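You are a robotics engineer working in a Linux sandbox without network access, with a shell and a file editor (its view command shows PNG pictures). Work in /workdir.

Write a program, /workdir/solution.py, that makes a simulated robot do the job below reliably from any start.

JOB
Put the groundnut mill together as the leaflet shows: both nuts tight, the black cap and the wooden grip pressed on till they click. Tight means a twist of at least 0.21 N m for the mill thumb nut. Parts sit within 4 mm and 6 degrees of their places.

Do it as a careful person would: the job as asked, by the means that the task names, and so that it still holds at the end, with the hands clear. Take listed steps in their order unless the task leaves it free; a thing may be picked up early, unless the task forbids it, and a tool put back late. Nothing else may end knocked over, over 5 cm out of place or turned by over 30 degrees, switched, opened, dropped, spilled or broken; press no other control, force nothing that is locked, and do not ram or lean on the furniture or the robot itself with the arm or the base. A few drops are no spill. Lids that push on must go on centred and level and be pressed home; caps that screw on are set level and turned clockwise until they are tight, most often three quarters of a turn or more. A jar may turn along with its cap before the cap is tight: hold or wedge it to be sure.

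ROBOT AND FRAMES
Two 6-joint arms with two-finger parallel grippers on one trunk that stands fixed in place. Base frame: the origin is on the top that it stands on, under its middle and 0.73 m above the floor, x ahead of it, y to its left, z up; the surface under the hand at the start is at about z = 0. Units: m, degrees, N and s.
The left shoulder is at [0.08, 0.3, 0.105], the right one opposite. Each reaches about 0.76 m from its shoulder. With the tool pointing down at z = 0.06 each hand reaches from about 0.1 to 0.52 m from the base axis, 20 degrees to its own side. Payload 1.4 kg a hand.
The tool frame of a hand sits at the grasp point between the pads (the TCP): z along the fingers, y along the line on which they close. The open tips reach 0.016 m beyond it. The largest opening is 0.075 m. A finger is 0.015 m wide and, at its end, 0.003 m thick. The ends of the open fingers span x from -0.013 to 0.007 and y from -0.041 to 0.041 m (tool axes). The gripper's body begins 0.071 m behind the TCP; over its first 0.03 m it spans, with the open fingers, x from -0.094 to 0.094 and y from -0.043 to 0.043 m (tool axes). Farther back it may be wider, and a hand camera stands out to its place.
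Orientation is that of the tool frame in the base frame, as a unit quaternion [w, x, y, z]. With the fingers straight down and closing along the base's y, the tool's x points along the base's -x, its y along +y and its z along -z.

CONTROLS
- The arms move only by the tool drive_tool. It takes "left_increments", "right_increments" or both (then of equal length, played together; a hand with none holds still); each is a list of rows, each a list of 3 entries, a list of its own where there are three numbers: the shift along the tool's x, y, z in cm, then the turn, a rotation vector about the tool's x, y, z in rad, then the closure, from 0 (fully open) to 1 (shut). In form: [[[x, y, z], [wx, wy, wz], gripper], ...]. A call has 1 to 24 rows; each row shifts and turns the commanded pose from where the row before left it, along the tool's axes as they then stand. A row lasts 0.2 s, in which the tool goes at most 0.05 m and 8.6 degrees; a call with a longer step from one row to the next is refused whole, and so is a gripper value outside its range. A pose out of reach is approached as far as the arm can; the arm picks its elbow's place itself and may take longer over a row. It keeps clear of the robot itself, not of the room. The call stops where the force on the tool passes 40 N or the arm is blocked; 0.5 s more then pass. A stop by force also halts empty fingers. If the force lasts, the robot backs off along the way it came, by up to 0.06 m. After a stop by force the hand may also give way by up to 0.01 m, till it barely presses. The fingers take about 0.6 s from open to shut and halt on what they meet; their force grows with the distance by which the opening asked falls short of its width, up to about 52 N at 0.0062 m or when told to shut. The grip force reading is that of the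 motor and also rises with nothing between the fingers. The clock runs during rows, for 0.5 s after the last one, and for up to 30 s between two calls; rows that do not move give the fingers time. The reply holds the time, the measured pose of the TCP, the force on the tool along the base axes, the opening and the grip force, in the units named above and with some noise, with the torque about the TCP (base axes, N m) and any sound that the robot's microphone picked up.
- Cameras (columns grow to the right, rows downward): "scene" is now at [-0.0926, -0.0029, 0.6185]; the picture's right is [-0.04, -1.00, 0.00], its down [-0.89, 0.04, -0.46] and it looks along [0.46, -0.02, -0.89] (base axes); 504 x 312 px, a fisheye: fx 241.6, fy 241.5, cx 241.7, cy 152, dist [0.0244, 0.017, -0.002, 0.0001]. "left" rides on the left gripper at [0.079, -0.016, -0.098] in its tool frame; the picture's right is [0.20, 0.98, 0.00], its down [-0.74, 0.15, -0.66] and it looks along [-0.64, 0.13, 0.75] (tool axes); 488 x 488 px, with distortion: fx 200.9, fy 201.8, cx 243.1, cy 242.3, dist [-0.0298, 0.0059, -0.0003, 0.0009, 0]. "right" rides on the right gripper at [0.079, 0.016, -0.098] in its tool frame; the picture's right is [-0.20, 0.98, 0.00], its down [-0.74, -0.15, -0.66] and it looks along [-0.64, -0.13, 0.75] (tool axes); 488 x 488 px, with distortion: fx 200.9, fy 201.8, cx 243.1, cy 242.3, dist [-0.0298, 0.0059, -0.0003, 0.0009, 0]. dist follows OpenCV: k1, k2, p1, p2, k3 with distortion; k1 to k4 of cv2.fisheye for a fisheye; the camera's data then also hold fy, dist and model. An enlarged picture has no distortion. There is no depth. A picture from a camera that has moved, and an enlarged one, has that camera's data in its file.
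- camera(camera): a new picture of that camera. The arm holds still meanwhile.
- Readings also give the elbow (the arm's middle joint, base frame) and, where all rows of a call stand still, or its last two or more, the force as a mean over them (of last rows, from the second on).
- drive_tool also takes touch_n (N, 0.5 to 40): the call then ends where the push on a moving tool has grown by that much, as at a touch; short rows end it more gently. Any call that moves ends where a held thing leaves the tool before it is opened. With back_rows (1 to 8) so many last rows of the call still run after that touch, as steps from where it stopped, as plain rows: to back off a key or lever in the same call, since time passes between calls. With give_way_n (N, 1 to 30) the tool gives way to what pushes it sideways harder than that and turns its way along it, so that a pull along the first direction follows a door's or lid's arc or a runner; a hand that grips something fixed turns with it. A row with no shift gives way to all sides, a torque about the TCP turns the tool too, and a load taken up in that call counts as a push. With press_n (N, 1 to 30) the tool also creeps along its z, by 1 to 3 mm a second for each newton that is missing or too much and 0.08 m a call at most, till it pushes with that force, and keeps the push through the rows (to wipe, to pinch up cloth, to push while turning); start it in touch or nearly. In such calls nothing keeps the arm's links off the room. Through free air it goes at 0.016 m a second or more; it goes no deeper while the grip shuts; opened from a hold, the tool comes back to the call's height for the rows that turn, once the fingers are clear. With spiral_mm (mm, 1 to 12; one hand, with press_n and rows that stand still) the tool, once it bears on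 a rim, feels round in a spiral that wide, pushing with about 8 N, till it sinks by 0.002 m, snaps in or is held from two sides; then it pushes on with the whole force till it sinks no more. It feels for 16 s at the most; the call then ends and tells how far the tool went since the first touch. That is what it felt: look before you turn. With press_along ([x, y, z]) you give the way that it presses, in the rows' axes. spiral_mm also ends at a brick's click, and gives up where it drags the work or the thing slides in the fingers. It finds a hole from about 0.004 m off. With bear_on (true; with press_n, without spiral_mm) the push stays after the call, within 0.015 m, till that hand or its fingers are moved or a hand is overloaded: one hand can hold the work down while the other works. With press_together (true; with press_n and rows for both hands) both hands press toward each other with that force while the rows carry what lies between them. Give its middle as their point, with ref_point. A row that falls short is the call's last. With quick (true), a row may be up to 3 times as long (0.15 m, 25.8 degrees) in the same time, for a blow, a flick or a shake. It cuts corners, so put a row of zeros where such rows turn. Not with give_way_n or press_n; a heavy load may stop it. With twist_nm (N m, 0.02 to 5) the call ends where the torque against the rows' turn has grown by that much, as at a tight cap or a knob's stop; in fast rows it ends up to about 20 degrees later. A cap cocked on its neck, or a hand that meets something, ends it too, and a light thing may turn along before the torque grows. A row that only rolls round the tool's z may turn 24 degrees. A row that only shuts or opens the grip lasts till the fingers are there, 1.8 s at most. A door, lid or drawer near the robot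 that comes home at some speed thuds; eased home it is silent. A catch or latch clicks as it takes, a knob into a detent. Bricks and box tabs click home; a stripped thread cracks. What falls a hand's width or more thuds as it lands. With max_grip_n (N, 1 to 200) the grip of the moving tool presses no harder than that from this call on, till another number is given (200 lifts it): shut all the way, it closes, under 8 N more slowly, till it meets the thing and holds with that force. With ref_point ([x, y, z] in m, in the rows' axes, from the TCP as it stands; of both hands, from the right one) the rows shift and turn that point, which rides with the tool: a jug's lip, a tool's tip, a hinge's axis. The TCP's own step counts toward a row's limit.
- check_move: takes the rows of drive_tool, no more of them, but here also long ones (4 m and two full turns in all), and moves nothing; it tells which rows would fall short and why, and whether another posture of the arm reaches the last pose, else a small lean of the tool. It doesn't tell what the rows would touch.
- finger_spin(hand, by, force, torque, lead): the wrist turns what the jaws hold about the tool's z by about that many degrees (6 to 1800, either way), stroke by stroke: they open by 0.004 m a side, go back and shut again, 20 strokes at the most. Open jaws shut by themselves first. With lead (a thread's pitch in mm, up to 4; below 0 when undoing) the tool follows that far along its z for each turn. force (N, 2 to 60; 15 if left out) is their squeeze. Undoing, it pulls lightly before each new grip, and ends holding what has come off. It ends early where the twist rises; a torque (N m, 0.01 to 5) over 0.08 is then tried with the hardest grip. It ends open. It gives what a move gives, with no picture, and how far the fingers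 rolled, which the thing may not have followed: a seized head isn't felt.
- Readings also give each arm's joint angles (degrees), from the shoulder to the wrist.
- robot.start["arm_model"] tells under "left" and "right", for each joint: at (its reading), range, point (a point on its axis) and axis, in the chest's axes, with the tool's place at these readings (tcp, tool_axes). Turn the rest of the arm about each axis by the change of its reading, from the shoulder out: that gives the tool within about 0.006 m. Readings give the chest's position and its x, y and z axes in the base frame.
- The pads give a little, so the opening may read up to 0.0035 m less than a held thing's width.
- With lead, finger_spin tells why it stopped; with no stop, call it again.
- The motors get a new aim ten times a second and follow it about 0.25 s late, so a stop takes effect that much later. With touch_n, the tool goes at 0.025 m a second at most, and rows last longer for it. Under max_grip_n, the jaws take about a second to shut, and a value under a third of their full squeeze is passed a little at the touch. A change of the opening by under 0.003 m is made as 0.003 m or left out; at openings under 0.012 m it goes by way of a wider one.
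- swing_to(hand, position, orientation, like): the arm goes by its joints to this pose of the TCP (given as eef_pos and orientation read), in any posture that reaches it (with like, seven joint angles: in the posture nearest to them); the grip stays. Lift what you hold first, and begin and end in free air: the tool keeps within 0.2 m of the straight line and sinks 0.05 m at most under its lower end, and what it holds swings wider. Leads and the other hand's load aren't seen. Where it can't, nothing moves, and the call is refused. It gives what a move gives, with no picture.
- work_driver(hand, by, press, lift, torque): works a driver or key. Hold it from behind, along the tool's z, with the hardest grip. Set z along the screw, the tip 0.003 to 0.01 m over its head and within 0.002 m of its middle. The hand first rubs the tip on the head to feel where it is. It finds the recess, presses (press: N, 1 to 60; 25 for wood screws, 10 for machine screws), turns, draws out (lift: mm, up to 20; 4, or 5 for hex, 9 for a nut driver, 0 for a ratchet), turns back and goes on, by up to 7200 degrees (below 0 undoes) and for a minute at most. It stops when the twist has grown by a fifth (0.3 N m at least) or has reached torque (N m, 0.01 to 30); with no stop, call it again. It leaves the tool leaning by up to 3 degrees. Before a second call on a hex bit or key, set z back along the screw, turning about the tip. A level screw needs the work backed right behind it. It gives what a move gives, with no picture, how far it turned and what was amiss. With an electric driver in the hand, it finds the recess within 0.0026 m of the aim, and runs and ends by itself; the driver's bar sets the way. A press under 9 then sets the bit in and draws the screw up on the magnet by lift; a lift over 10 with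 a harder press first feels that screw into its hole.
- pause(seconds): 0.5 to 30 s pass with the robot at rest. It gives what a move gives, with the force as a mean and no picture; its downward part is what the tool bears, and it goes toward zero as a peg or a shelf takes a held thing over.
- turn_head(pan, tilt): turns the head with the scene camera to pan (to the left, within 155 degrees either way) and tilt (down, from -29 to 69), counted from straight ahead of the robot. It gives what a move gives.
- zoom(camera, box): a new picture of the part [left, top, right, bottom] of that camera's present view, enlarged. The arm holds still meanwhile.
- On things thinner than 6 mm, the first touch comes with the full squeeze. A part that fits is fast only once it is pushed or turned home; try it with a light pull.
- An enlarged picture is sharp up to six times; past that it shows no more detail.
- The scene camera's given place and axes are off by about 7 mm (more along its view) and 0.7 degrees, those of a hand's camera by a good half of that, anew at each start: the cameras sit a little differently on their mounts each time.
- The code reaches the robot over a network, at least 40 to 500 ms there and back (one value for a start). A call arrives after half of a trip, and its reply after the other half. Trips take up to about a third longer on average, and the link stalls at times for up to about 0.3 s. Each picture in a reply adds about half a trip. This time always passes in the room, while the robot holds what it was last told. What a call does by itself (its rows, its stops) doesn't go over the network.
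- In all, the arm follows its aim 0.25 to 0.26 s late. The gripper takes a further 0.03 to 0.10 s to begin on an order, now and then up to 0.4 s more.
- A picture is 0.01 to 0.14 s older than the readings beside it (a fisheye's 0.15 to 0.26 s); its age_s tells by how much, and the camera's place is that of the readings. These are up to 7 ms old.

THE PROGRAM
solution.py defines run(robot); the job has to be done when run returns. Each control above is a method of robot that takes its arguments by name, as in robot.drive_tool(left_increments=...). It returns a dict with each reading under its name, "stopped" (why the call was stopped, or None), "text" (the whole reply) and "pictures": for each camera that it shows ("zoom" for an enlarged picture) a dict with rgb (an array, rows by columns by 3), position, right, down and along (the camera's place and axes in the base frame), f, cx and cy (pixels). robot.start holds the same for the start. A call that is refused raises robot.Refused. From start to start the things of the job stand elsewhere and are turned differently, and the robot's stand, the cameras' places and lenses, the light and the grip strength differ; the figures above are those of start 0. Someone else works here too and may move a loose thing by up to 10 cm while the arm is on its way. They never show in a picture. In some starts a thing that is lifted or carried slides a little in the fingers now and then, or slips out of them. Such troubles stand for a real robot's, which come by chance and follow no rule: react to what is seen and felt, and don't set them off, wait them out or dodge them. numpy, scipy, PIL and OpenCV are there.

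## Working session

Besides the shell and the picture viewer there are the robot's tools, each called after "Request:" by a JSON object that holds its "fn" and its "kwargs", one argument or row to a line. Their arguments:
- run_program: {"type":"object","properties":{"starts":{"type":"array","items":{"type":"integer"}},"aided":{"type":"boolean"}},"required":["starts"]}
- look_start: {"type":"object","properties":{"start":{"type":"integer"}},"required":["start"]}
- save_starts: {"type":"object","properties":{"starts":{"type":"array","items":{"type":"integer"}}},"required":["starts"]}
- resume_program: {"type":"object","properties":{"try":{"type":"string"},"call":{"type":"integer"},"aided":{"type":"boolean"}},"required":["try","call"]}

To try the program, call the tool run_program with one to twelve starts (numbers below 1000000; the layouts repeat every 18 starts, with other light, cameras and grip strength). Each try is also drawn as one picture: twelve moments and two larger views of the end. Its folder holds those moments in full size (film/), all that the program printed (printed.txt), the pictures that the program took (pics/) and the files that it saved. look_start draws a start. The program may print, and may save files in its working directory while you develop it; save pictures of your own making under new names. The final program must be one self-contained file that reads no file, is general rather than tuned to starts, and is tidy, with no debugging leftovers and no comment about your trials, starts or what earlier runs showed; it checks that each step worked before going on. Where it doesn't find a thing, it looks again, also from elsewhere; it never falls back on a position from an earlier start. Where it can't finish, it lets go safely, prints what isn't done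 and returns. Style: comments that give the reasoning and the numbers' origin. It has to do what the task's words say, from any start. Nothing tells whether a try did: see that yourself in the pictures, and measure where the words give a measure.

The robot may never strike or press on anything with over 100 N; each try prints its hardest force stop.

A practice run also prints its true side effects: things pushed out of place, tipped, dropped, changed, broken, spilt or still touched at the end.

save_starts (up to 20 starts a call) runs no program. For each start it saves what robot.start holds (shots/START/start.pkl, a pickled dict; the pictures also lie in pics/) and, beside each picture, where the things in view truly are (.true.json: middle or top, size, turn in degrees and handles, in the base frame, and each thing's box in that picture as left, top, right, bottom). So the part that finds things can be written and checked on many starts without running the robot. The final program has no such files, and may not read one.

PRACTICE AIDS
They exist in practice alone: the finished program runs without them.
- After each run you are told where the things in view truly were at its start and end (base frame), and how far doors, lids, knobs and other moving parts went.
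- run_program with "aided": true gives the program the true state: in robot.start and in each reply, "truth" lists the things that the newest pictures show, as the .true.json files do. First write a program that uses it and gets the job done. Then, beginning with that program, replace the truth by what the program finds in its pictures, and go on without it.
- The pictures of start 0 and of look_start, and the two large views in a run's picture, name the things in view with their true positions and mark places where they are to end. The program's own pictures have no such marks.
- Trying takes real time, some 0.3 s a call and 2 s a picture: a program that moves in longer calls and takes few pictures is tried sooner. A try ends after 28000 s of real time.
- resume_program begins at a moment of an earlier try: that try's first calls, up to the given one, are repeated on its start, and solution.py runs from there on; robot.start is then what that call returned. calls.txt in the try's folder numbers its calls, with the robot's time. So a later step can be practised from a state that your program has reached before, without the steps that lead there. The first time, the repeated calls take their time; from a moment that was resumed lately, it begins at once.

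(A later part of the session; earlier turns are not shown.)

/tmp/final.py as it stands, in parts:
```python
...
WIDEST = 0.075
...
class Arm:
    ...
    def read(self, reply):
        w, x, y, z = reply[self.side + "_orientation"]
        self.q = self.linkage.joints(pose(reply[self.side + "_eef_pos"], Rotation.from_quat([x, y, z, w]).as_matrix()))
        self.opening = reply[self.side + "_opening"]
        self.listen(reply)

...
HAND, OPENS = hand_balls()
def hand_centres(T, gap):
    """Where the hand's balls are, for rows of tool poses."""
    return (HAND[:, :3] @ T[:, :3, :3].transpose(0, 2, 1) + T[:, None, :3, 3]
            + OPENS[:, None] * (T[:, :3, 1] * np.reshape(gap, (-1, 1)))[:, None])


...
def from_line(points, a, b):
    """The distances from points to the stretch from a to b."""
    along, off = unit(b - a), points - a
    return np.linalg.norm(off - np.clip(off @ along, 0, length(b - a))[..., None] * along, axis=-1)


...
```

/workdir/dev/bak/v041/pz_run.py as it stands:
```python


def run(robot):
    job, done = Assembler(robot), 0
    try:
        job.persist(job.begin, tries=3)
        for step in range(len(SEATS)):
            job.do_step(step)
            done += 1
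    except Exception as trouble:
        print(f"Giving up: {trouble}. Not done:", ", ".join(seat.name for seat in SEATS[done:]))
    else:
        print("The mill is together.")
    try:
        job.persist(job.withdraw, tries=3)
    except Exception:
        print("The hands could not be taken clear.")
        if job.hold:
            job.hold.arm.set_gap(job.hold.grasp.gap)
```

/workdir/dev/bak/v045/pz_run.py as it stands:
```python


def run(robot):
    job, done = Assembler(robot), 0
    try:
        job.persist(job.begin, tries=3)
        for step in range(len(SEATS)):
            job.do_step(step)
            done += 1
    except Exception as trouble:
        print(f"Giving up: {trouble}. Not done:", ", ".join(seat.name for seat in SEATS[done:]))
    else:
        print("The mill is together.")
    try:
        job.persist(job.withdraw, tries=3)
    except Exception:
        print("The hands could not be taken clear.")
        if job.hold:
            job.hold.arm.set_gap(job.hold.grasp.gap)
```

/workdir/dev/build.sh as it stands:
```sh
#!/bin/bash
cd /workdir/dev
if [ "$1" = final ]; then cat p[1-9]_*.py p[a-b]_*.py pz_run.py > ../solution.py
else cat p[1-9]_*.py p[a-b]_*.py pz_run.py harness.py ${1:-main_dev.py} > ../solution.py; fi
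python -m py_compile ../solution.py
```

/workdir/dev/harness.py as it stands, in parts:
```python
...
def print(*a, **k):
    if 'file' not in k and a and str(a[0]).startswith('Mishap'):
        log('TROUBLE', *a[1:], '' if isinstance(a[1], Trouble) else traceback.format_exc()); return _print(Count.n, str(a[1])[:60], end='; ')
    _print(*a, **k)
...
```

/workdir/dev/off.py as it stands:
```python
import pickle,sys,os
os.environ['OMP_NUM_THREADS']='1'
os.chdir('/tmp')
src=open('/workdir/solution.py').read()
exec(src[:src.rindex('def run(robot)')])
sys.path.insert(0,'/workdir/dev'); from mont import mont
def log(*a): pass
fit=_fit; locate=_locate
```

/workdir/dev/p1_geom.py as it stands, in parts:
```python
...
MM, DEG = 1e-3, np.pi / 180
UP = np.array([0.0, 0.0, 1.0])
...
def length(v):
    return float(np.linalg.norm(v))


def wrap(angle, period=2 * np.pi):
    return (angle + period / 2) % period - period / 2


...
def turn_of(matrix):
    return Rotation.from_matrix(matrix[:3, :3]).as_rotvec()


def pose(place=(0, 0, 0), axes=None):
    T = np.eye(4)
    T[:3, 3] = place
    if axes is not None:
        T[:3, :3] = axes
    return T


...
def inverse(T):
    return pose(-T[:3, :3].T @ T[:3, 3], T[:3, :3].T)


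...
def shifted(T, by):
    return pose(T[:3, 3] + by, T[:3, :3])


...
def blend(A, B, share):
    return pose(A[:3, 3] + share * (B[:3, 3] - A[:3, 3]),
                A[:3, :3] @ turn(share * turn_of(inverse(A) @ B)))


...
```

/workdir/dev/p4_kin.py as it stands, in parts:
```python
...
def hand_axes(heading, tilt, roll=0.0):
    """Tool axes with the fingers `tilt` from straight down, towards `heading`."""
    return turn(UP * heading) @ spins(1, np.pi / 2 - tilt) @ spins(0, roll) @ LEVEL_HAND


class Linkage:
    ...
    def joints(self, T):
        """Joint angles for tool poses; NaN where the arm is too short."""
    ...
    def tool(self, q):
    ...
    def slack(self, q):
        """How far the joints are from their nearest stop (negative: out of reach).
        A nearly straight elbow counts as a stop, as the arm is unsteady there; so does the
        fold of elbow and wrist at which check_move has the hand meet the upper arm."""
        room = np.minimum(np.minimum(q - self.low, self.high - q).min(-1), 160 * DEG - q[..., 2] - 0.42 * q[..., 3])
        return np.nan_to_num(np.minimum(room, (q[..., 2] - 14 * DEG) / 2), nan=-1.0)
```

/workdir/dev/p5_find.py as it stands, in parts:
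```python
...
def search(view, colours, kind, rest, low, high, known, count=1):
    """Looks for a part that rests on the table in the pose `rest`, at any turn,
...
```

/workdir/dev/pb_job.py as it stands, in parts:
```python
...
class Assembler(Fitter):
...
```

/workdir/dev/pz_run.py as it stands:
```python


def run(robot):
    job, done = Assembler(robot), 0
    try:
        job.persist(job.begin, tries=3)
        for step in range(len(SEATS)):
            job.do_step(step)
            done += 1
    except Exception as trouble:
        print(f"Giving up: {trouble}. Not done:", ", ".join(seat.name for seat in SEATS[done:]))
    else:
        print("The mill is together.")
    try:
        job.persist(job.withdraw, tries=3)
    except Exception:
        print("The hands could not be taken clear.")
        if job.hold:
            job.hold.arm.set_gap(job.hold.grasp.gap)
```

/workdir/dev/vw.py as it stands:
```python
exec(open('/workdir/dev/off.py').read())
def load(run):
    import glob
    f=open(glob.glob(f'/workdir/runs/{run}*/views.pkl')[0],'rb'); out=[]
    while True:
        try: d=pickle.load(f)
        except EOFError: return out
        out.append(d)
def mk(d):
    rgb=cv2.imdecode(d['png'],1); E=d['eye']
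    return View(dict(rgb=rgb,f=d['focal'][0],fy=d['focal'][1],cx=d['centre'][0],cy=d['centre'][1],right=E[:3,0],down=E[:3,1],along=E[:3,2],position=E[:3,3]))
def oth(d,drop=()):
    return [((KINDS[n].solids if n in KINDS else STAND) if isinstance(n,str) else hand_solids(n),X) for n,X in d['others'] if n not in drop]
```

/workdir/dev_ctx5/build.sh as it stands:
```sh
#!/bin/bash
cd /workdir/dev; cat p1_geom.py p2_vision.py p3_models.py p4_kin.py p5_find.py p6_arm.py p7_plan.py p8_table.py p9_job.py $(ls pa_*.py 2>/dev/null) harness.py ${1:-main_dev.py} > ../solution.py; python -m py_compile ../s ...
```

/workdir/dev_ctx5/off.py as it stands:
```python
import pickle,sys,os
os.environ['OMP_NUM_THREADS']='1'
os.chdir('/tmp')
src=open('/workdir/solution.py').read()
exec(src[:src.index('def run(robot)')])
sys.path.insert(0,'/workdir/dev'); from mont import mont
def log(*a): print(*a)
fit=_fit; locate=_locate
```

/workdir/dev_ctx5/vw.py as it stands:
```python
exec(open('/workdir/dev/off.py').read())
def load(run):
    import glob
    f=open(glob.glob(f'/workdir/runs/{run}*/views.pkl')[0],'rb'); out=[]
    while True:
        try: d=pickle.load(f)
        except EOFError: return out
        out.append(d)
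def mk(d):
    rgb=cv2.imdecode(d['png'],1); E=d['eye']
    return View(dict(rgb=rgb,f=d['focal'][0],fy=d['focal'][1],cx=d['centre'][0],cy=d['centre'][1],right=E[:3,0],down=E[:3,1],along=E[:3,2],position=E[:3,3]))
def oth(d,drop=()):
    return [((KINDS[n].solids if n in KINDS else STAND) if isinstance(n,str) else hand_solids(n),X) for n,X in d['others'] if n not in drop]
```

```bash
cd /workdir/dev; cat pf.py | head -60; cat pfit.py | head -50; grep -h "out of reach" ../runs/046_start{56,60,69,70}/log.txt | sed 's/  */ /g' | cut -c1-260
```

```text
exec(open('/workdir/dev/vw.py').read())
src=open('/workdir/dev/pfit.py').read().split('\n',1)[1]
src=src.replace("steps=[4*length(s.hull().mean(0)-le)/v.focal[0] for s in solids]","steps=[5/v.focal[0] for s in solids]").replace("if hasattr(v,'arg'):\n                    side","if False:\n                    side").replace("'support',np.round(sup,2)","'support %.2f'%np.mean(sup)")
exec(src)
def views(runs,name,whos=('sight',),least=0.4):
    return [[[mk(d)],d['T'].copy(),oth(d)] for r in runs for d in load(r) if d['name']==name and d['who'] in whos and d['sup']>least]
def rot(P,a): return np.array(P)@turn(UP*a*DEG)[:2,:2].T
def show(G,build,D): return [overlay(g[0][0],[(build(D),g[1])],g[2])[::-1,::-1].copy() for g in G]
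exec(open('/workdir/dev/dbg.py').read())
def alledges(solids,eye,steps):
    f=[]
    for s,st in zip(solids,steps): f+=s.edges(eye,st)
    return np.vstack([p for p,_ in f]),np.vstack([d for _,d in f])
def pfit(groups,build,D,keys,wins=(6,4,3,2,1.5,1.2,1.2,1.2),sig=3.0,spread=(0.02,0.1)):
    """groups: list of [views,T,others]"""
    D=dict(D); D0=dict(D); nk=len(keys); ng=len(groups); T0=[g[1].copy() for g in groups]
    for w in wins:
        rows=[]
        for gi,(views,T,others) in enumerate(groups):
            for v in views:
                bld=(lambda D:build(D,v.arg)) if hasattr(v,'arg') else build; solids=bld(D)
                eye=v.eye[:3,3]; le=carry(inverse(T),eye)
                steps=[4*length(s.hull().mean(0)-le)/v.focal[0] for s in solids]
                P,A=alledges(solids,le,steps); Pw=carry(T,P); Aw=A@T[:3,:3].T
                keep=v.inside(v.project(Pw),3)&(first_hit([(solids,T)]+others,eye,unit(Pw-eye))>np.linalg.norm(Pw-eye,axis=1)-0.7*MM)
                if hasattr(v,'arg'):
                    side=unit(np.cross(Aw,Pw-eye))*0.3*MM
                    keep&=np.isinf(first_hit([(solids,T)],eye,unit(Pw+side-eye)))|np.isinf(first_hit([(solids,T)],eye,unit(Pw-side-eye)))
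                    keep&=(P[:,2]>-0.05)&((P[:,2]>-0.03)|(P[:,0]>0))
                if keep.sum()<5: continue
                px,tg,nm=edge_normals(v,Pw[keep],Aw[keep]); S,O=edge_profiles(v,px,tg,nm,int(2*w+2))
                sl=np.stack([np.sum((v.project(Pw[keep]+1e-4*e)-px)*nm,1)/1e-4 for e in np.eye(3)],1)
                J=np.zeros((keep.sum(),nk+6*ng)); J[:,nk+6*gi:nk+6*gi+6]=np.hstack([sl,np.cross(Pw[keep]-T[:3,3],sl)])
                for ki,k in enumerate(keys):
                    for e in (1e-3,-1e-3):
                        P2,_=alledges(bld({**D,k:D[k]+e}),le,steps)
                        if len(P2)==len(P): J[:,ki]=np.sum(((P2-P)[keep]@T[:3,:3].T)/e*sl,1); break
                rows.append((J,S,O))
        st=np.diag(1/np.r_[[sig]*nk,([spread[0]]*3+[spread[1]]*3)*ng]**2)
        away=np.r_[[D[k]-D0[k] for k in keys],np.concatenate([np.r_[g[1][:3,3]-t[:3,3],turn_of(g[1]@inverse(t))] for g,t in zip(groups,T0)])]
        x=np.zeros(nk+6*ng)
        for _ in range(6):
            H=st.copy(); g=-st@(away+x); sup=[]
            for J,S,O in rows:
                m=O-(J@x)[:,None]; p=S*np.exp(-.5*(m/w)**2); t=p.sum(1)+.15
                H+=J.T@(J*(p.sum(1)/t/(4+w*w))[:,None]); g+=J.T@((p*m).sum(1)/t/(4+w*w)); sup.append(p.max(1).mean())
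            x+=np.linalg.solve(H,g)
        for ki,k in enumerate(keys): D[k]+=x[ki]
        for gi,g in enumerate(groups):
            d=x[nk+6*gi:nk+6*gi+6]; g[1]=shifted(turned_about(g[1],d[3:],g[1][:3,3]),d[:3])
    C=np.sqrt(np.diag(np.linalg.inv(H)))
    print(' '.join(f'{k}={D[k]:.2f}({C[i]:.2f})' for i,k in enumerate(keys)), 'support',np.round(sup,2))
    return D
[226] drive l 1 [365.4 52.4 129.5] F [-1 -1 0] M [0.05 0.03 0.03] o 32.8 g 0 left hand out of reach, approached as far as the arm can: row 1 (row 1: the arm can't take that pose from this posture; short by 0.0 m and 3.0 degrees)
[165] drive r 1 [402.1 56.7 141.7] F [-5 -4 -3] M [ 0.01 -0.03 0.01] o 65.9 g 0 right hand out of reach, approached as far as the arm can: row 1 (row 1: the arm can't take that pose from this posture; short by 0.0 m and 4.0 degrees)
[141] drive l 1 [395.5 77.3 144.7] F [0 0 0] M [-0.02 0. -0.01] o 74.5 g 0 left hand out of reach, approached as far as the arm can: row 1 (row 1: the arm can't take that pose from this posture; short by 0.0 m and 3.0 degrees)
[342] drive l 7 [406.8 272.4 212.1] F [-6 -3 -5] M [ 0.03 -0.03 0.03] o 41.8 g 0 left hand out of reach, approached as far as the arm can: row 6 (row 6: joint 4 at its end (1 is at the shoulder); short by 0.005 m and 0.0 degrees)
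```

```bash
cd /workdir/dev; cat > main_probe.py <<'E'
def run(robot):
    job = Assembler(robot); out = []; rng = np.random.default_rng(1)
    for arm in job.arms:
        s = np.sign(arm.linkage.base[1])
        for n in range(220 if s < 0 else 60):
            az = s * rng.uniform(-20, 75) * DEG; h = az + np.pi + rng.uniform(-35, 35) * DEG
            tilt = rng.uniform(15, 58) * DEG; z = rng.choice([0.012, 0.02, 0.03, 0.045, 0.06, 0.08])
            radii = rng.uniform(0.100, 0.102) - 0.0025 * np.arange(21)
            poses = [pose([r * np.cos(az), r * np.sin(az), z], hand_axes(h, tilt)) for r in radii]
            q = arm.joints(np.array(poses))
            if arm.linkage.slack(q).min() < 2 * DEG: continue
            way = [arm.linkage.tool(arm.q)] + [arm.linkage.tool((arm.q + q[0]) / 2 + np.array([0, 5, -10, 0, 0, 0]) * DEG), shifted(poses[0], 0.03 * UP)] + poses
            rows = [[((inverse(a) @ b)[:3, 3] * 100).tolist(), turn_of(inverse(a) @ b).tolist(), 0.5] for a, b in zip(way, way[1:])]
            try: text = robot.check_move(**{arm.side + '_increments': rows})['text']
            except Exception as e: text = 'ERR ' + str(e)
            out.append((arm.side, np.array(poses), text))
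    pickle.dump(out, open('probe.pkl', 'wb')); print(len(out), out[0][2][:600])
E
./build.sh main_probe.py
```

```text
(no output)
```

Request:
{"fn": "run_program", "kwargs": {
  "starts": [58],
  "aided": true
}}

```text
start 58: the program ran to its end; ended at 78 s after 186 calls; force stops 0; side effects: none; picture: runs/047_start58/film.png
truly, at the start (base frame, m): paste bowl middle [0.406, 0.247, 0.017], turned -85.0 degrees; mill spindle middle [0.471, -0.175, 0.1], turned -87.0 degrees; lower burr middle [0.302, -0.255, 0.008], turned 0.0 degrees; upper burr middle [0.394, -0.276, 0.011], turned 158.0 degrees; feed worm middle [0.228, -0.092, 0.017], turned 117.0 degrees; mill hopper middle [0.24, 0.256, 0.026], turned 4.0 degrees; bridge bar middle [0.159, 0.137, 0.007], turned 158.0 degrees; spacer collar middle [0.07, -0.036, 0.015], turned -109.0 degrees; mill crank middle [0.488, 0.044, 0.021], turned 75.0 degrees; mill thumb nut middle [0.24, 0.001, 0.01], turned 78.0 degrees; mill thumb nut middle [0.359, -0.124, 0.01], turned -127.0 degrees; spindle cap middle [0.184, -0.225, 0.01], turned -28.0 degrees; crank grip middle [0.476, -0.071, 0.014], turned -129.0 degrees; little burner cap middle [0.425, -0.385, 0.008], turned -90.0 degrees; spindle holder middle [0.471, -0.175, 0.023], turned -87.0 degrees; burner crown middle [0.425, -0.48, 0.011], turned -90.0 degrees
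truly, at the end (base frame, m): paste bowl middle [0.406, 0.247, 0.017], turned -85.0 degrees; mill spindle middle [0.471, -0.175, 0.1], turned -87.0 degrees; lower burr middle [0.302, -0.255, 0.008], turned 0.0 degrees; upper burr middle [0.394, -0.276, 0.011], turned 158.0 degrees; feed worm middle [0.228, -0.092, 0.017], turned 117.0 degrees; mill hopper middle [0.24, 0.256, 0.026], turned 4.0 degrees; bridge bar middle [0.159, 0.137, 0.007], turned 158.0 degrees; spacer collar middle [0.07, -0.036, 0.015], turned -109.0 degrees; mill crank middle [0.488, 0.044, 0.021], turned 75.0 degrees; mill thumb nut middle [0.24, 0.001, 0.01], turned 78.0 degrees; mill thumb nut middle [0.359, -0.124, 0.01], turned -127.0 degrees; spindle cap middle [0.184, -0.225, 0.01], turned -28.0 degrees; crank grip middle [0.476, -0.071, 0.014], turned -129.0 degrees; little burner cap middle [0.425, -0.385, 0.008], turned -90.0 degrees; spindle holder middle [0.471, -0.175, 0.023], turned -87.0 degrees; burner crown middle [0.425, -0.48, 0.011], turned -90.0 degrees
186 left hand would fall short: row 7, 8, 9, 10, 11, 12, 13, 14, 15, 16, 17, 18, 19, 20, 21, 22, 23 (row 7: the arm would meet the robot's body; short by 0.003 m and 0.0 degrees; no clear posture reaches the last pose from here; it does with the tool turned by [-9.0, 28.0, -8.0] degrees about the base axes)
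```

```bash
cd /workdir/dev; cat > t94.py <<'E'
exec(open('vw.py').read())
import re
out=pickle.load(open('/workdir/runs/047_start58/probe.pkl','rb'))
data=[]
for side,P,text in out:
    m=re.search(r'fall short: row (\d+)',text)
    if not m or "robot's body" not in text: print(text[:120]); continue
    k=int(m.group(1))-3   # rows 1,2 are the way in; row 3 is P[0]
    if k<1: continue
    T=blend(P[k-1],P[k],0.5); data.append(T)
data=np.array(data); print(len(data))
rods=[((0,0,0),(0,0,0.04),0.055),((-0.01,0,0),(-0.01,0,0.65),0.035)]
res=[]
for T in data:
    c=hand_centres(T[None],WIDEST)[0]
    d=np.array([from_line(c,np.array(a),np.array(b))-HAND[:,3]-r for a,b,r in rods]); i,j=np.unravel_index(d.argmin(),d.shape)
    az=np.arctan2(T[1,3],T[0,3]); h=np.arctan2(-T[0,1],T[1,1])
    res.append((T[2,3]*1000,az/DEG,wrap(h-az-np.pi)/DEG,np.arccos(-T[2,2])/DEG,length(T[:2,3])*1000,d.min()*1000,i,HAND[j,2]*1000))
res=np.array(res); pickle.dump(data,open('/tmp/guard.pkl','wb'))
for r in res[np.lexsort((res[:,1],np.round(res[:,0])))][::2]: print(' '.join('%5.0f'%x for x in r))
E
python t94.py 2>&1 | tail -95
```

```text
every row is in reach
every row is in reach
every row is in reach
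every row is in reach
every row is in reach
every row is in reach
every row is in reach
every row is in reach
every row is in reach
every row is in reach
every row is in reach
every row is in reach
every row is in reach
every row is in reach
every row is in reach
every row is in reach
every row is in reach
every row is in reach
151
   12   -70   -19    22    96   -11     1   -59
   12   -59     1    21    82   -10     1   -84
   12   -55     7    24    72   -13     1   -84
   12   -35     3    33    59    -7     1   -84
   12   -33     8    26    67   -13     1   -84
   12   -31   -31    41    77    -7     0   -24
   12   -20   -21    28    80    -8     1   -59
   12   -11   -19    24    95    -1     0   -40
   12    -2     3    34    58    -3     1   -84
   12    12   -16    40    65    -5     0   -11
   12    45    20    23    93    -9     1   -59
   12    52    14    21    95    -5     1   -59
   20   -71    10    27    68   -14     1   -84
   20   -56    27    54    71    -6     0    14
   20   -46    23    30    78    -6     0   -24
   20   -33    -0    33    55   -10     1   -84
   20   -31   -24    27    80   -16     1   -59
   20   -18   -20    33    73    -5     0   -24
   20    -9     9    30    64    -5     1   -84
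   20     2    24    32    76    -7     0   -24
   20     7    -5    38    57    -3     0   -11
   20    17   -32    25    92   -10     1   -59
   20    21    13    22    79   -11     1   -84
   20    50    11    41    94    24     0   -11
   30   -59    30    34    80    -5     0   -11
   30   -54    20    51    67    -4     0     8
   30   -49    -1    49    52    -2     0     8
   30   -47   -13    37    65    -3     1   -59
   30   -42    -9    39    61    -2     0     0
   30   -33     5    21    72   -17     1   -84
   30   -25     5    31    59   -11     1   -84
   30    -5   -15    50    64    -3     0     8
   30    -3   -20    29    72    -9     1   -59
   30     6   -30    44    76    -5     0     0
   30    11    -9    35    60    -4     0   -11
   30    37    25    46    72    -4     0     8
   30    48    23    27    80   -17     1   -59
   45   -69    32    36    79    -3     1   -59
   45   -55     3    42    55    -1     0     8
   45   -41    12    52    62    -2     0    14
   45   -35    11    33    60    -6     1   -84
   45   -32     9    40    60    -1     0     8
   45   -28    30    24    82   -19     1   -59
   45   -25     6    53    59    -1     0    14
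   45   -11     1    49    53    -2     0    14
   45     1   -28    32    74   -11     1   -59
   45     3   -30    18    94   -18     1   -59
   45    16   -28    38    75    -3     0     8
   45    39    19    41    71    -1     0     8
   45    46   -22    32    69    -5     0     0
   45    64   -13    16    79   -22     1   -84
   60   -73    25    21    69   -26     1   -84
   60   -68    22    34    65    -4     1   -84
   60   -64    12    21    70   -21     1   -84
   60   -61    15    24    63   -23     1   -84
   60   -58   -15    25    78   -15     1   -59
   60   -57    23    23    68   -23     1   -84
   60   -54   -27    24    88   -19     1   -59
   60   -43   -24    34    67   -16     1   -59
   60   -35    20    37    64    -3     0    14
   60   -32     7    43    53    -3     0    14
   60   -25    13    30    58   -13     1   -84
   60   -17    18    38    63    -3     0    14
   60   -11    32    47    74    -4     0    14
   60     1   -15    41    60    -3     0    14
   60     9    -2    19    67   -24     1   -84
   60    12   -13    26    59   -17     1   -84
   60    37   -17    26    64   -14     1   -84
   60    60   -26    47    67    -6     0    14
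   80   -73   -21    36    70   -14     1   -59
   80   -55   -31    25    87   -23     1   -59
   80   -37   -27    22    83   -25     1   -59
   80   -10    15    17    59   -34     1   -84
   80    -5   -34    27    68   -29     1   -59
   80     9    35    26    73   -29     1   -59
   80    28    20    28    62   -20     1   -59
```

```bash
cd /workdir/dev; ls; wc -l p*.py; cat build.sh
```

```text
bak
build.sh
chain.py
dbg.py
e1.py
e10.py
e11.py
e12.py
e13.py
e14.py
e15.py
e2.py
e3.py
e4.py
e5.py
e6.py
e7.py
e8.py
e9.py
ed.py
err.pkl
exp2.py
exp3.py
expA.py
expB.py
expC.py
explib.py
harness.py
kin0.py
layouts.pkl
layouts_old.pkl
lg
log005.pkl
log006.pkl
main_dev.py
main_drop.py
main_probe.py
main_x.py
models0.py
mont.py
off.py
p1_geom.py
p2_vision.py
p3_models.py
p4_kin.py
p5_find.py
p6_arm.py
p7_plan.py
p8_table.py
p9_plan.py
pa_handle.py
pb_job.py
pf.py
pfit.py
pic
plan17.py
plan_top.py
probe1.pkl
pz_run.py
s1.py
s10.py
s11.py
s12.py
s2.py
s3.py
s4.py
s5.py
s6.py
s7.py
s8.py
s9.py
slips
stats.py
t1.py
t10.py
t11.py
t12.py
t13.py
t2.py
t20.py
t21.py
t22.py
t23.py
t24.py
t25.py
t3.py
t30.py
t31.py
t32.py
t33.py
t34.py
t35.py
t36.py
t4.py
t40.py
t41.py
t42.py
t43.py
t44.py
t5.py
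t50.py
t51.py
t52.py
t53.py
t54.py
t55.py
t56.py
t57.py
t58.py
t59.py
t6.py
t60.py
t61.py
t62.py
t63.py
t7.py
t70.py
t71.py
t72.py
t73.py
t74.py
t75.py
t76.py
t77.py
t78.py
t79.py
t8.py
t80.py
t81.py
t82.py
t83.py
t84.py
t85.py
t86.py
t87.py
t88.py
t89.py
t9.py
t90.py
t91.py
t92.py
t93.py
t94.py
vw.py
   276 p1_geom.py
   184 p2_vision.py
    93 p3_models.py
    85 p4_kin.py
   136 p5_find.py
   210 p6_arm.py
   243 p7_plan.py
   463 p8_table.py
   219 p9_plan.py
   331 pa_handle.py
   402 pb_job.py
     8 pf.py
    45 pfit.py
    77 plan17.py
    23 plan_top.py
    19 pz_run.py
  2814 total
#!/bin/bash
cd /workdir/dev
if [ "$1" = final ]; then cat p[1-9]_*.py p[a-b]_*.py pz_run.py > ../solution.py
else cat p[1-9]_*.py p[a-b]_*.py pz_run.py harness.py ${1:-main_dev.py} > ../solution.py; fi
python -m py_compile ../solution.py
```

```bash
cd /workdir/dev; cat p7_plan.py
```

```text
# ----------------------------------------------------------------------------
# Free space, grasps and routes.
# ----------------------------------------------------------------------------
def hand_balls():
    """Balls (x, y, z, radius in tool axes) that cover a shut hand and its camera, and the
    way each goes as the hand opens. A finger is a wedge that widens away from the camera."""
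    balls = []
    for z, xs, radius, out in ((13.5, (-2, 3.5), 2.5, 1.3), (7.5, (-9, -3, 3), 3.2, 2.2), (0, (-15, -6, 3.5), 4.5, 3),
                               (-11, (-24, -11, 2), 6.5, 4.5), (-24, (-35, -18, -1), 9, 7.5),
                               (-40, (-54, -29, -3), 12, 10.5), (-59, (-82, -56, -30, -4), 14, 12.5)):
        balls += [(x, side * out, z, radius) for x in xs for side in (-1, 1)]
    sides = [np.sign(ball[1]) for ball in balls]
    balls += [(x, y, -84, 16) for x in (-82, -57, -32, -7) for y in (-28, 0, 28)]
    balls += [(-68, 0, -105, 30), (-40, 0, -125, 33), (-44, 0, -162, 36), (12, 0, -119, 12), (42, 0, -116, 16),
              (84, -16, -111, 22), (84, 16, -111, 22)]
    return np.array(balls) * MM, np.pad(sides, (0, len(balls) - len(sides))) / 2


HAND, OPENS = hand_balls()


def hand_centres(T, gap):
    """Where the hand's balls are, for rows of tool poses."""
    return (HAND[:, :3] @ T[:, :3, :3].transpose(0, 2, 1) + T[:, None, :3, 3]
            + OPENS[:, None] * (T[:, :3, 1] * np.reshape(gap, (-1, 1)))[:, None])


def arm_balls(linkage, q):
    """Centres of balls of radius LINK that cover the arm from shoulder to wrist."""
    shoulder, elbow, wrist, cross = np.moveaxis(linkage.skeleton(q), -2, 0)
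    flat = unit((cross - linkage.base) * [1, 1, 0])
    motor = cross + 0.045 * np.cross(unit(cross - wrist), np.cross(UP, flat))
    return np.stack([shoulder + s * (elbow - shoulder) for s in (0.2, 0.4, 0.6, 0.8)]
                    + [elbow + s * (wrist - elbow) for s in (0, 0.2, 0.4, 0.6, 0.8, 1)] + [cross, motor], -2)


LINK = 0.042


def robot_rods(linkage, q):
    """Rods (end, end, radius) round the trunk, both arms' feet and one arm at rest. The robot
    keeps a hand, reckoned as fully open and where it is read to be, out of them. Their sizes
    are fitted to where check_move stops a hand; the metal itself is some 12 mm slimmer."""
    shoulder, elbow, wrist, cross = linkage.skeleton(q)
    x, y = linkage.base[:2]
    rods = [((0, 0, 0), (0, 0, 0.04), 55), ((-0.01, 0, 0), (-0.01, 0, 0.65), 35), (shoulder, shoulder, 52),
            (shoulder, elbow, 42), (elbow, wrist, 42), (cross, linkage.tool(q)[:3, 3], 110)]
    rods += [((x, side - 0.07, 0.039), (x, side + 0.07, 0.039), 44) for side in (y, -y)]
    return [(np.array(a), np.array(b), radius * MM) for a, b, radius in rods]


def from_line(points, a, b):
    """The distances from points to the stretch from a to b."""
    along, off = unit(b - a), points - a
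    return np.linalg.norm(off - np.clip(off @ along, 0, length(b - a))[..., None] * along, axis=-1)


class Space:
    """What is in the way: the table, points on the things on it, the wall on its left and the robot."""

    def __init__(self, points, wall, rods, daring):
        self.tree, self.wall, self.rods, self.daring = cKDTree(points), wall, rods, daring

    def from_robot(self, centres, radii):
        """The least distance from each row of balls to the robot's rods, as a column."""
        middles, least = centres.mean(1), np.full(len(centres), 0.08)
        size = np.max(np.linalg.norm(centres[0] - middles[0], axis=1) + radii) + 0.02
        for a, b, radius in self.rods:
            near = from_line(middles, a, b) < size + radius + least
            least[near] = np.minimum(least[near], (from_line(centres[near], a, b) - radii).min(1) - radius)
        return least[:, None]

    def room(self, centres, radii):
        gap = self.tree.query(centres, distance_upper_bound=float(np.max(radii)) + 0.04)[0]
        return np.minimum(np.minimum(gap, self.wall - centres[..., 1]) - radii, 0.04)

    def clearance(self, arm, q, gap, load=None):
        """The least distance from arm, hand and load (points in tool axes) to anything,
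        for each row of joints. The fingertips may come five times as near to the table."""
        T = arm.tools(q)
        links = arm_balls(arm.linkage, q + arm.offsets) + arm.drift
        centres, small = hand_centres(T, gap), HAND[:, 3] < 0.01
        least = [self.room(centres[:, small], HAND[small, 3]), self.room(centres[:, ~small], HAND[~small, 3]),
                 self.room(links, LINK), (centres[..., 2] - HAND[:, 3]) * np.where(HAND[:, 2] > -0.02, 5, 1)]
        # The readings' error shifts with the posture, so room from the robot's guard counts half.
        least += [self.from_robot(hand_centres(arm.linkage.tool(q), WIDEST), HAND[:, 3]) / 2 + 2 * MM,
                  self.from_robot(centres, HAND[:, 3] - 0.012), self.from_robot(links[:, 4:], LINK)]
        # The hand against its own upper arm and base; check_move stops the camera 90 and 118 mm from them.
        own = np.concatenate([links[:, :4], np.tile(arm.linkage.base + arm.drift + UP * [[-0.03], [0.02]], (len(q), 1, 1))], 1)
        apart = np.linalg.norm(centres[:, [0, 1, -10, -8, -2, -1], None] - own[:, None], axis=3)
        least += [apart[:, :4].min(2) - LINK - 0.035, apart[:, 4:, :4].min(2) - 0.083, apart[:, 4:, 4:].min(2) - 0.11]
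        if load is not None:
            points = load @ T[:, :3, :3].transpose(0, 2, 1) + T[:, None, :3, 3]
            least += [self.room(points, 0.002), points[..., 2], self.from_robot(points, -0.01),
                      np.linalg.norm(points[:, :, None] - own[:, None], axis=3).min(2) - LINK - 0.01]
        return np.min([each.min(1) for each in least], 0)

    def merit(self, arm, tools, gaps):
        """How good tool poses are, from 0 (only just possible) to 1 (ample room and reach).
        There is one gap of the fingers for all, or one for each entry of the first axis."""
        q = arm.joints(tools.reshape(-1, 4, 4))
        gaps = np.repeat(gaps, len(q) // np.size(gaps))
        merit = np.minimum((arm.linkage.slack(q) - 3 * DEG) / (10 * DEG), 1)
        able = merit > -self.daring
        if able.any():
            merit[able] = np.minimum(merit[able], (self.clearance(arm, q[able], gaps[able]) - 3 * MM) / (9 * MM))
        return merit.reshape(tools.shape[:-2]) + self.daring

    def route(self, arm, goal, gap, load=None):
        """Joint angles that lead from where the arm is to `goal` through free air, over a
        net of way points. In a tight spot the margin shrinks and the net grows denser."""
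        ends = np.array([arm.q, goal])
        if self.clearance(arm, ends[1:], gap, load)[0] < 0:
            raise Trouble(f"there is no room for the {arm.side} arm where it is to go")
        raised = arm.joints(lifted(arm.tools(ends), [0.025, 0.05, 0.09, 0.15])).reshape(-1, 6)
        back = arm.joints([T @ pose((0, 0, -d)) for T in arm.tools(ends) for d in (0.04, 0.08)])
        net = arm.joints(spread_out(arm, (0.2, 0.29, 0.38, 0.47), ((0.1, 15), (0.18, 25), (0.27, 42), (0.36, 70))))
        scatter = np.random.default_rng(0).normal(0, np.array([6, 6, 8, 12, 15, 20]) * DEG, (80, 1, 6))
        for margin, more in ((0.022, 0), (0.012, 0), (0.012, 80), (0.005, 80)):
            nodes = np.vstack([raised, back, net, (ends + scatter[:more]).reshape(-1, 6)])
            nodes = nodes[arm.linkage.slack(nodes) > 3 * DEG]
            nodes = np.vstack([ends, nodes[self.clearance(arm, nodes, gap, load) > min(margin, 0.008)]])
            chain = self.shortest_way(arm, nodes, gap, load, margin)
            if chain:
                return nodes[chain]
        raise Trouble(f"there is no free way for the {arm.side} arm")

    def shortest_way(self, arm, nodes, gap, load, margin):
        """The nodes that lead from the first to the second, or None. Legs are checked only as needed."""
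        places, tight = arm.tools(nodes)[:, :3, 3], self.clearance(arm, nodes[:2], gap, load)
        far = np.linalg.norm(places[:, None] - places, axis=2) + 0.1 * np.linalg.norm(nodes[:, None] - nodes, axis=2)
        cost, checked = far + 0.03, set()
        for _ in range(500):
            total, before = dijkstra(cost, indices=0, return_predecessors=True)
            if not np.isfinite(total[1]):
                break
            chain = [1]
            while chain[0]:
                chain.insert(0, before[chain[0]])
            legs = [leg for leg in zip(chain, chain[1:]) if leg not in checked]
            if not legs:
                return chain
            for i, j in legs:
                checked.add((i, j))
                q = np.linspace(nodes[i], nodes[j], int(far[i, j] / 0.012) + 2)
                # Close to a tight start or goal the margin may be as small as it is there.
                away = np.linalg.norm(arm.tools(q)[:, None, :3, 3] - places[:2], axis=2)
                needed = np.minimum(np.min(tight - 0.002 + 0.15 * away, 1), margin)
                if np.any(self.clearance(arm, q, gap, load) < needed):
                    cost[i, j] = cost[j, i] = np.inf
        return None


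def spread_out(arm, radii, levels, turns=(0,)):
    """Tool poses all over an arm's share of the table. Levels are (height, tilt);
    `turns` head the hand aside from straight out."""
    azimuths = -np.sign(arm.linkage.base[1]) * np.arange(-30, 91, 15) * DEG
    return np.array([pose([*(arm.linkage.base[:2] + r * np.array([np.cos(a), np.sin(a)])), z],
                          hand_axes(a + aside * DEG, tilt * DEG))
                     for a in azimuths for r in radii for z, tilt in levels for aside in turns])


class Grasp:
    """A way to hold a part: the tool's pose in the part's frame and the width
    between the pads (given in mm and degrees). `slant` leans the whole hand about its
    heading, for a sloping wall. `cost`, and a tilt other than the `best`, count against it."""

    def __init__(self, point, heading, tilt, width, floor=0.0, depth=None, slant=0.0, spare=18, cost=0.0, best=25):
        lean = turn(slant * DEG * np.array([np.cos(heading * DEG), np.sin(heading * DEG), 0]))
        axes = lean @ hand_axes(heading * DEG, tilt * DEG)
        if depth is None:
            # The pads take the point as deep between them as leaves the tips 3 mm over the floor.
            free = point[2] - floor - 3 - 6 * abs(axes[2, 0])
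            depth = np.clip(16 - free / max(-axes[2, 2], 0.1), 3, 13)
        self.tool = self.start = pose((np.array(point) - axes @ [1, 0, depth]) * MM, axes)
        self.point, self.width, self.up = np.array(point) * MM, width * MM, lean @ UP
        self.gap = min(self.width + spare * MM, WIDEST)
        self.cost = cost + abs(abs(tilt) - best) / 200

    def as_held(self, T):
        """This grasp with the part at T in the hand."""
        grasp = copy.copy(self)
        grasp.tool = grasp.start = inverse(T)
        return grasp

    def askew(self, degrees=(0, 0, 0), aside=0):
        """This grasp begun turned (about the part's axes) or some millimetres aside, for where
        the hand cannot get at the part squarely. The closing pads bring the part into line."""
        grasp = copy.copy(self)
        grasp.start = turned_about(self.tool, np.array(degrees) * DEG, self.point) @ pose((0, aside * MM, 0))
        grasp.gap = min(self.gap + 0.2 * MM * length(degrees), WIDEST)
        grasp.cost += length(degrees) / 100 + abs(aside) / 25
        return grasp


def grasps_for(part):
    """The ways to hold a part. One that has toppled may also be taken from its side or from below."""
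    name, tilts = part.name, (-15, 0, 12, 22, 28, 34, 39, 43)
    steep = [50, 58, 66, 78, 90, 102, 114, 126, 133, 140, 160, -70, -90, -110, -126, -133, -140, -160] * bool(part.toppled)
    if name in ("lower burr", "upper burr"):
        return ([Grasp((0, 0, 9), 0, t, 56).askew(aside=aside) for t in tilts for aside in (0, -5, 5)]
                + [Grasp((0, 0, 8), 0, t, 56, depth=10) for t in steep])
    if name == "bowl":
        return [Grasp((0, 0, 18), 0, t, 37.8, floor=5.3) for t in tilts]
    if name == "spindle":
        return [Grasp((0, 0, z), 0, t, 10, depth=13.5 + part.toppled, cost=(z - 125) / 150)
                for z in (125, 145) for t in (22, 28, 34, 39, 45, 55, *steep[1:])]
    if name == "hopper":
        # Across the wall, clear of the ears. The pads settle midway between the cone's slope and the upright rim.
        return [Grasp((48.5 * np.cos(a * DEG), 48.5 * np.sin(a * DEG), 40), a + 90 * s, t, 9, depth=5,
                      slant=17 * s, spare=24)
                for a in range(30, 151, 12) for s in (-1, 1) for t in (*tilts, *steep[:3])]
    if name == "bridge":
        # Across the middle ring the fingers can turn 24 degrees before they meet the bar.
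        # Held by its far half, its near end would hide everything from the camera.
        return ([Grasp((-28, 0, 8), 0, t, 13.6, cost=0.15) for t in tilts]
                + [Grasp((0, 0, 8), h, t, 24, cost=0.01 * (24 - abs(h)))
                   for h in (-24, -16, 16, 24) for t in (*tilts, 48, 54, 59)])
    if name == "crank":
        return [Grasp((x, 0, 7), h, t, 13.6).askew((0, 0, a))
                for x in (30, 55) for h in (0, 180) for t in (*tilts, 48, 54) for a in (0, -14, 14, -28, 28)]
    if name == "grip":  # the less the hand is tilted at the pin, the more of the mill its camera sees
        return [Grasp((0, 0, 20), 0, s * t, 24, depth=9 + abs(t - 90) / 20, best=58).askew((a, 0, 0))
                for s in (-1, 1) for t in range(50, 131, 8) for a in (0, -18, 18, -32, 32)]
    height, width = {"worm": (22, 24.2), "nut": (13, 29.2), "collar": (19, 22), "cap": (11, 22)}[name]
    upturned = 10.5 if name == "nut" else height
    return ([Grasp((0, 0, height), 0, t, width) for t in tilts]
            + [Grasp((0, 0, height), 0, t, width, depth=10) for t in steep if abs(t) < 130]
            + [Grasp((0, 0, upturned), 0, t, width, depth=12) for t in steep if abs(t) > 130])


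def alike(kind, T):
    """The poses in which a part at T looks the same."""
    period = kind.period or 10 * DEG
    return np.array([T @ upright((0, 0, 0), a) for a in np.arange(0, 2 * np.pi - 1e-6, period)])


def lifted(poses, heights):
    out = np.repeat(poses[..., None, :, :], len(heights), -3)
    out[..., 2, 3] += heights
    return out
```

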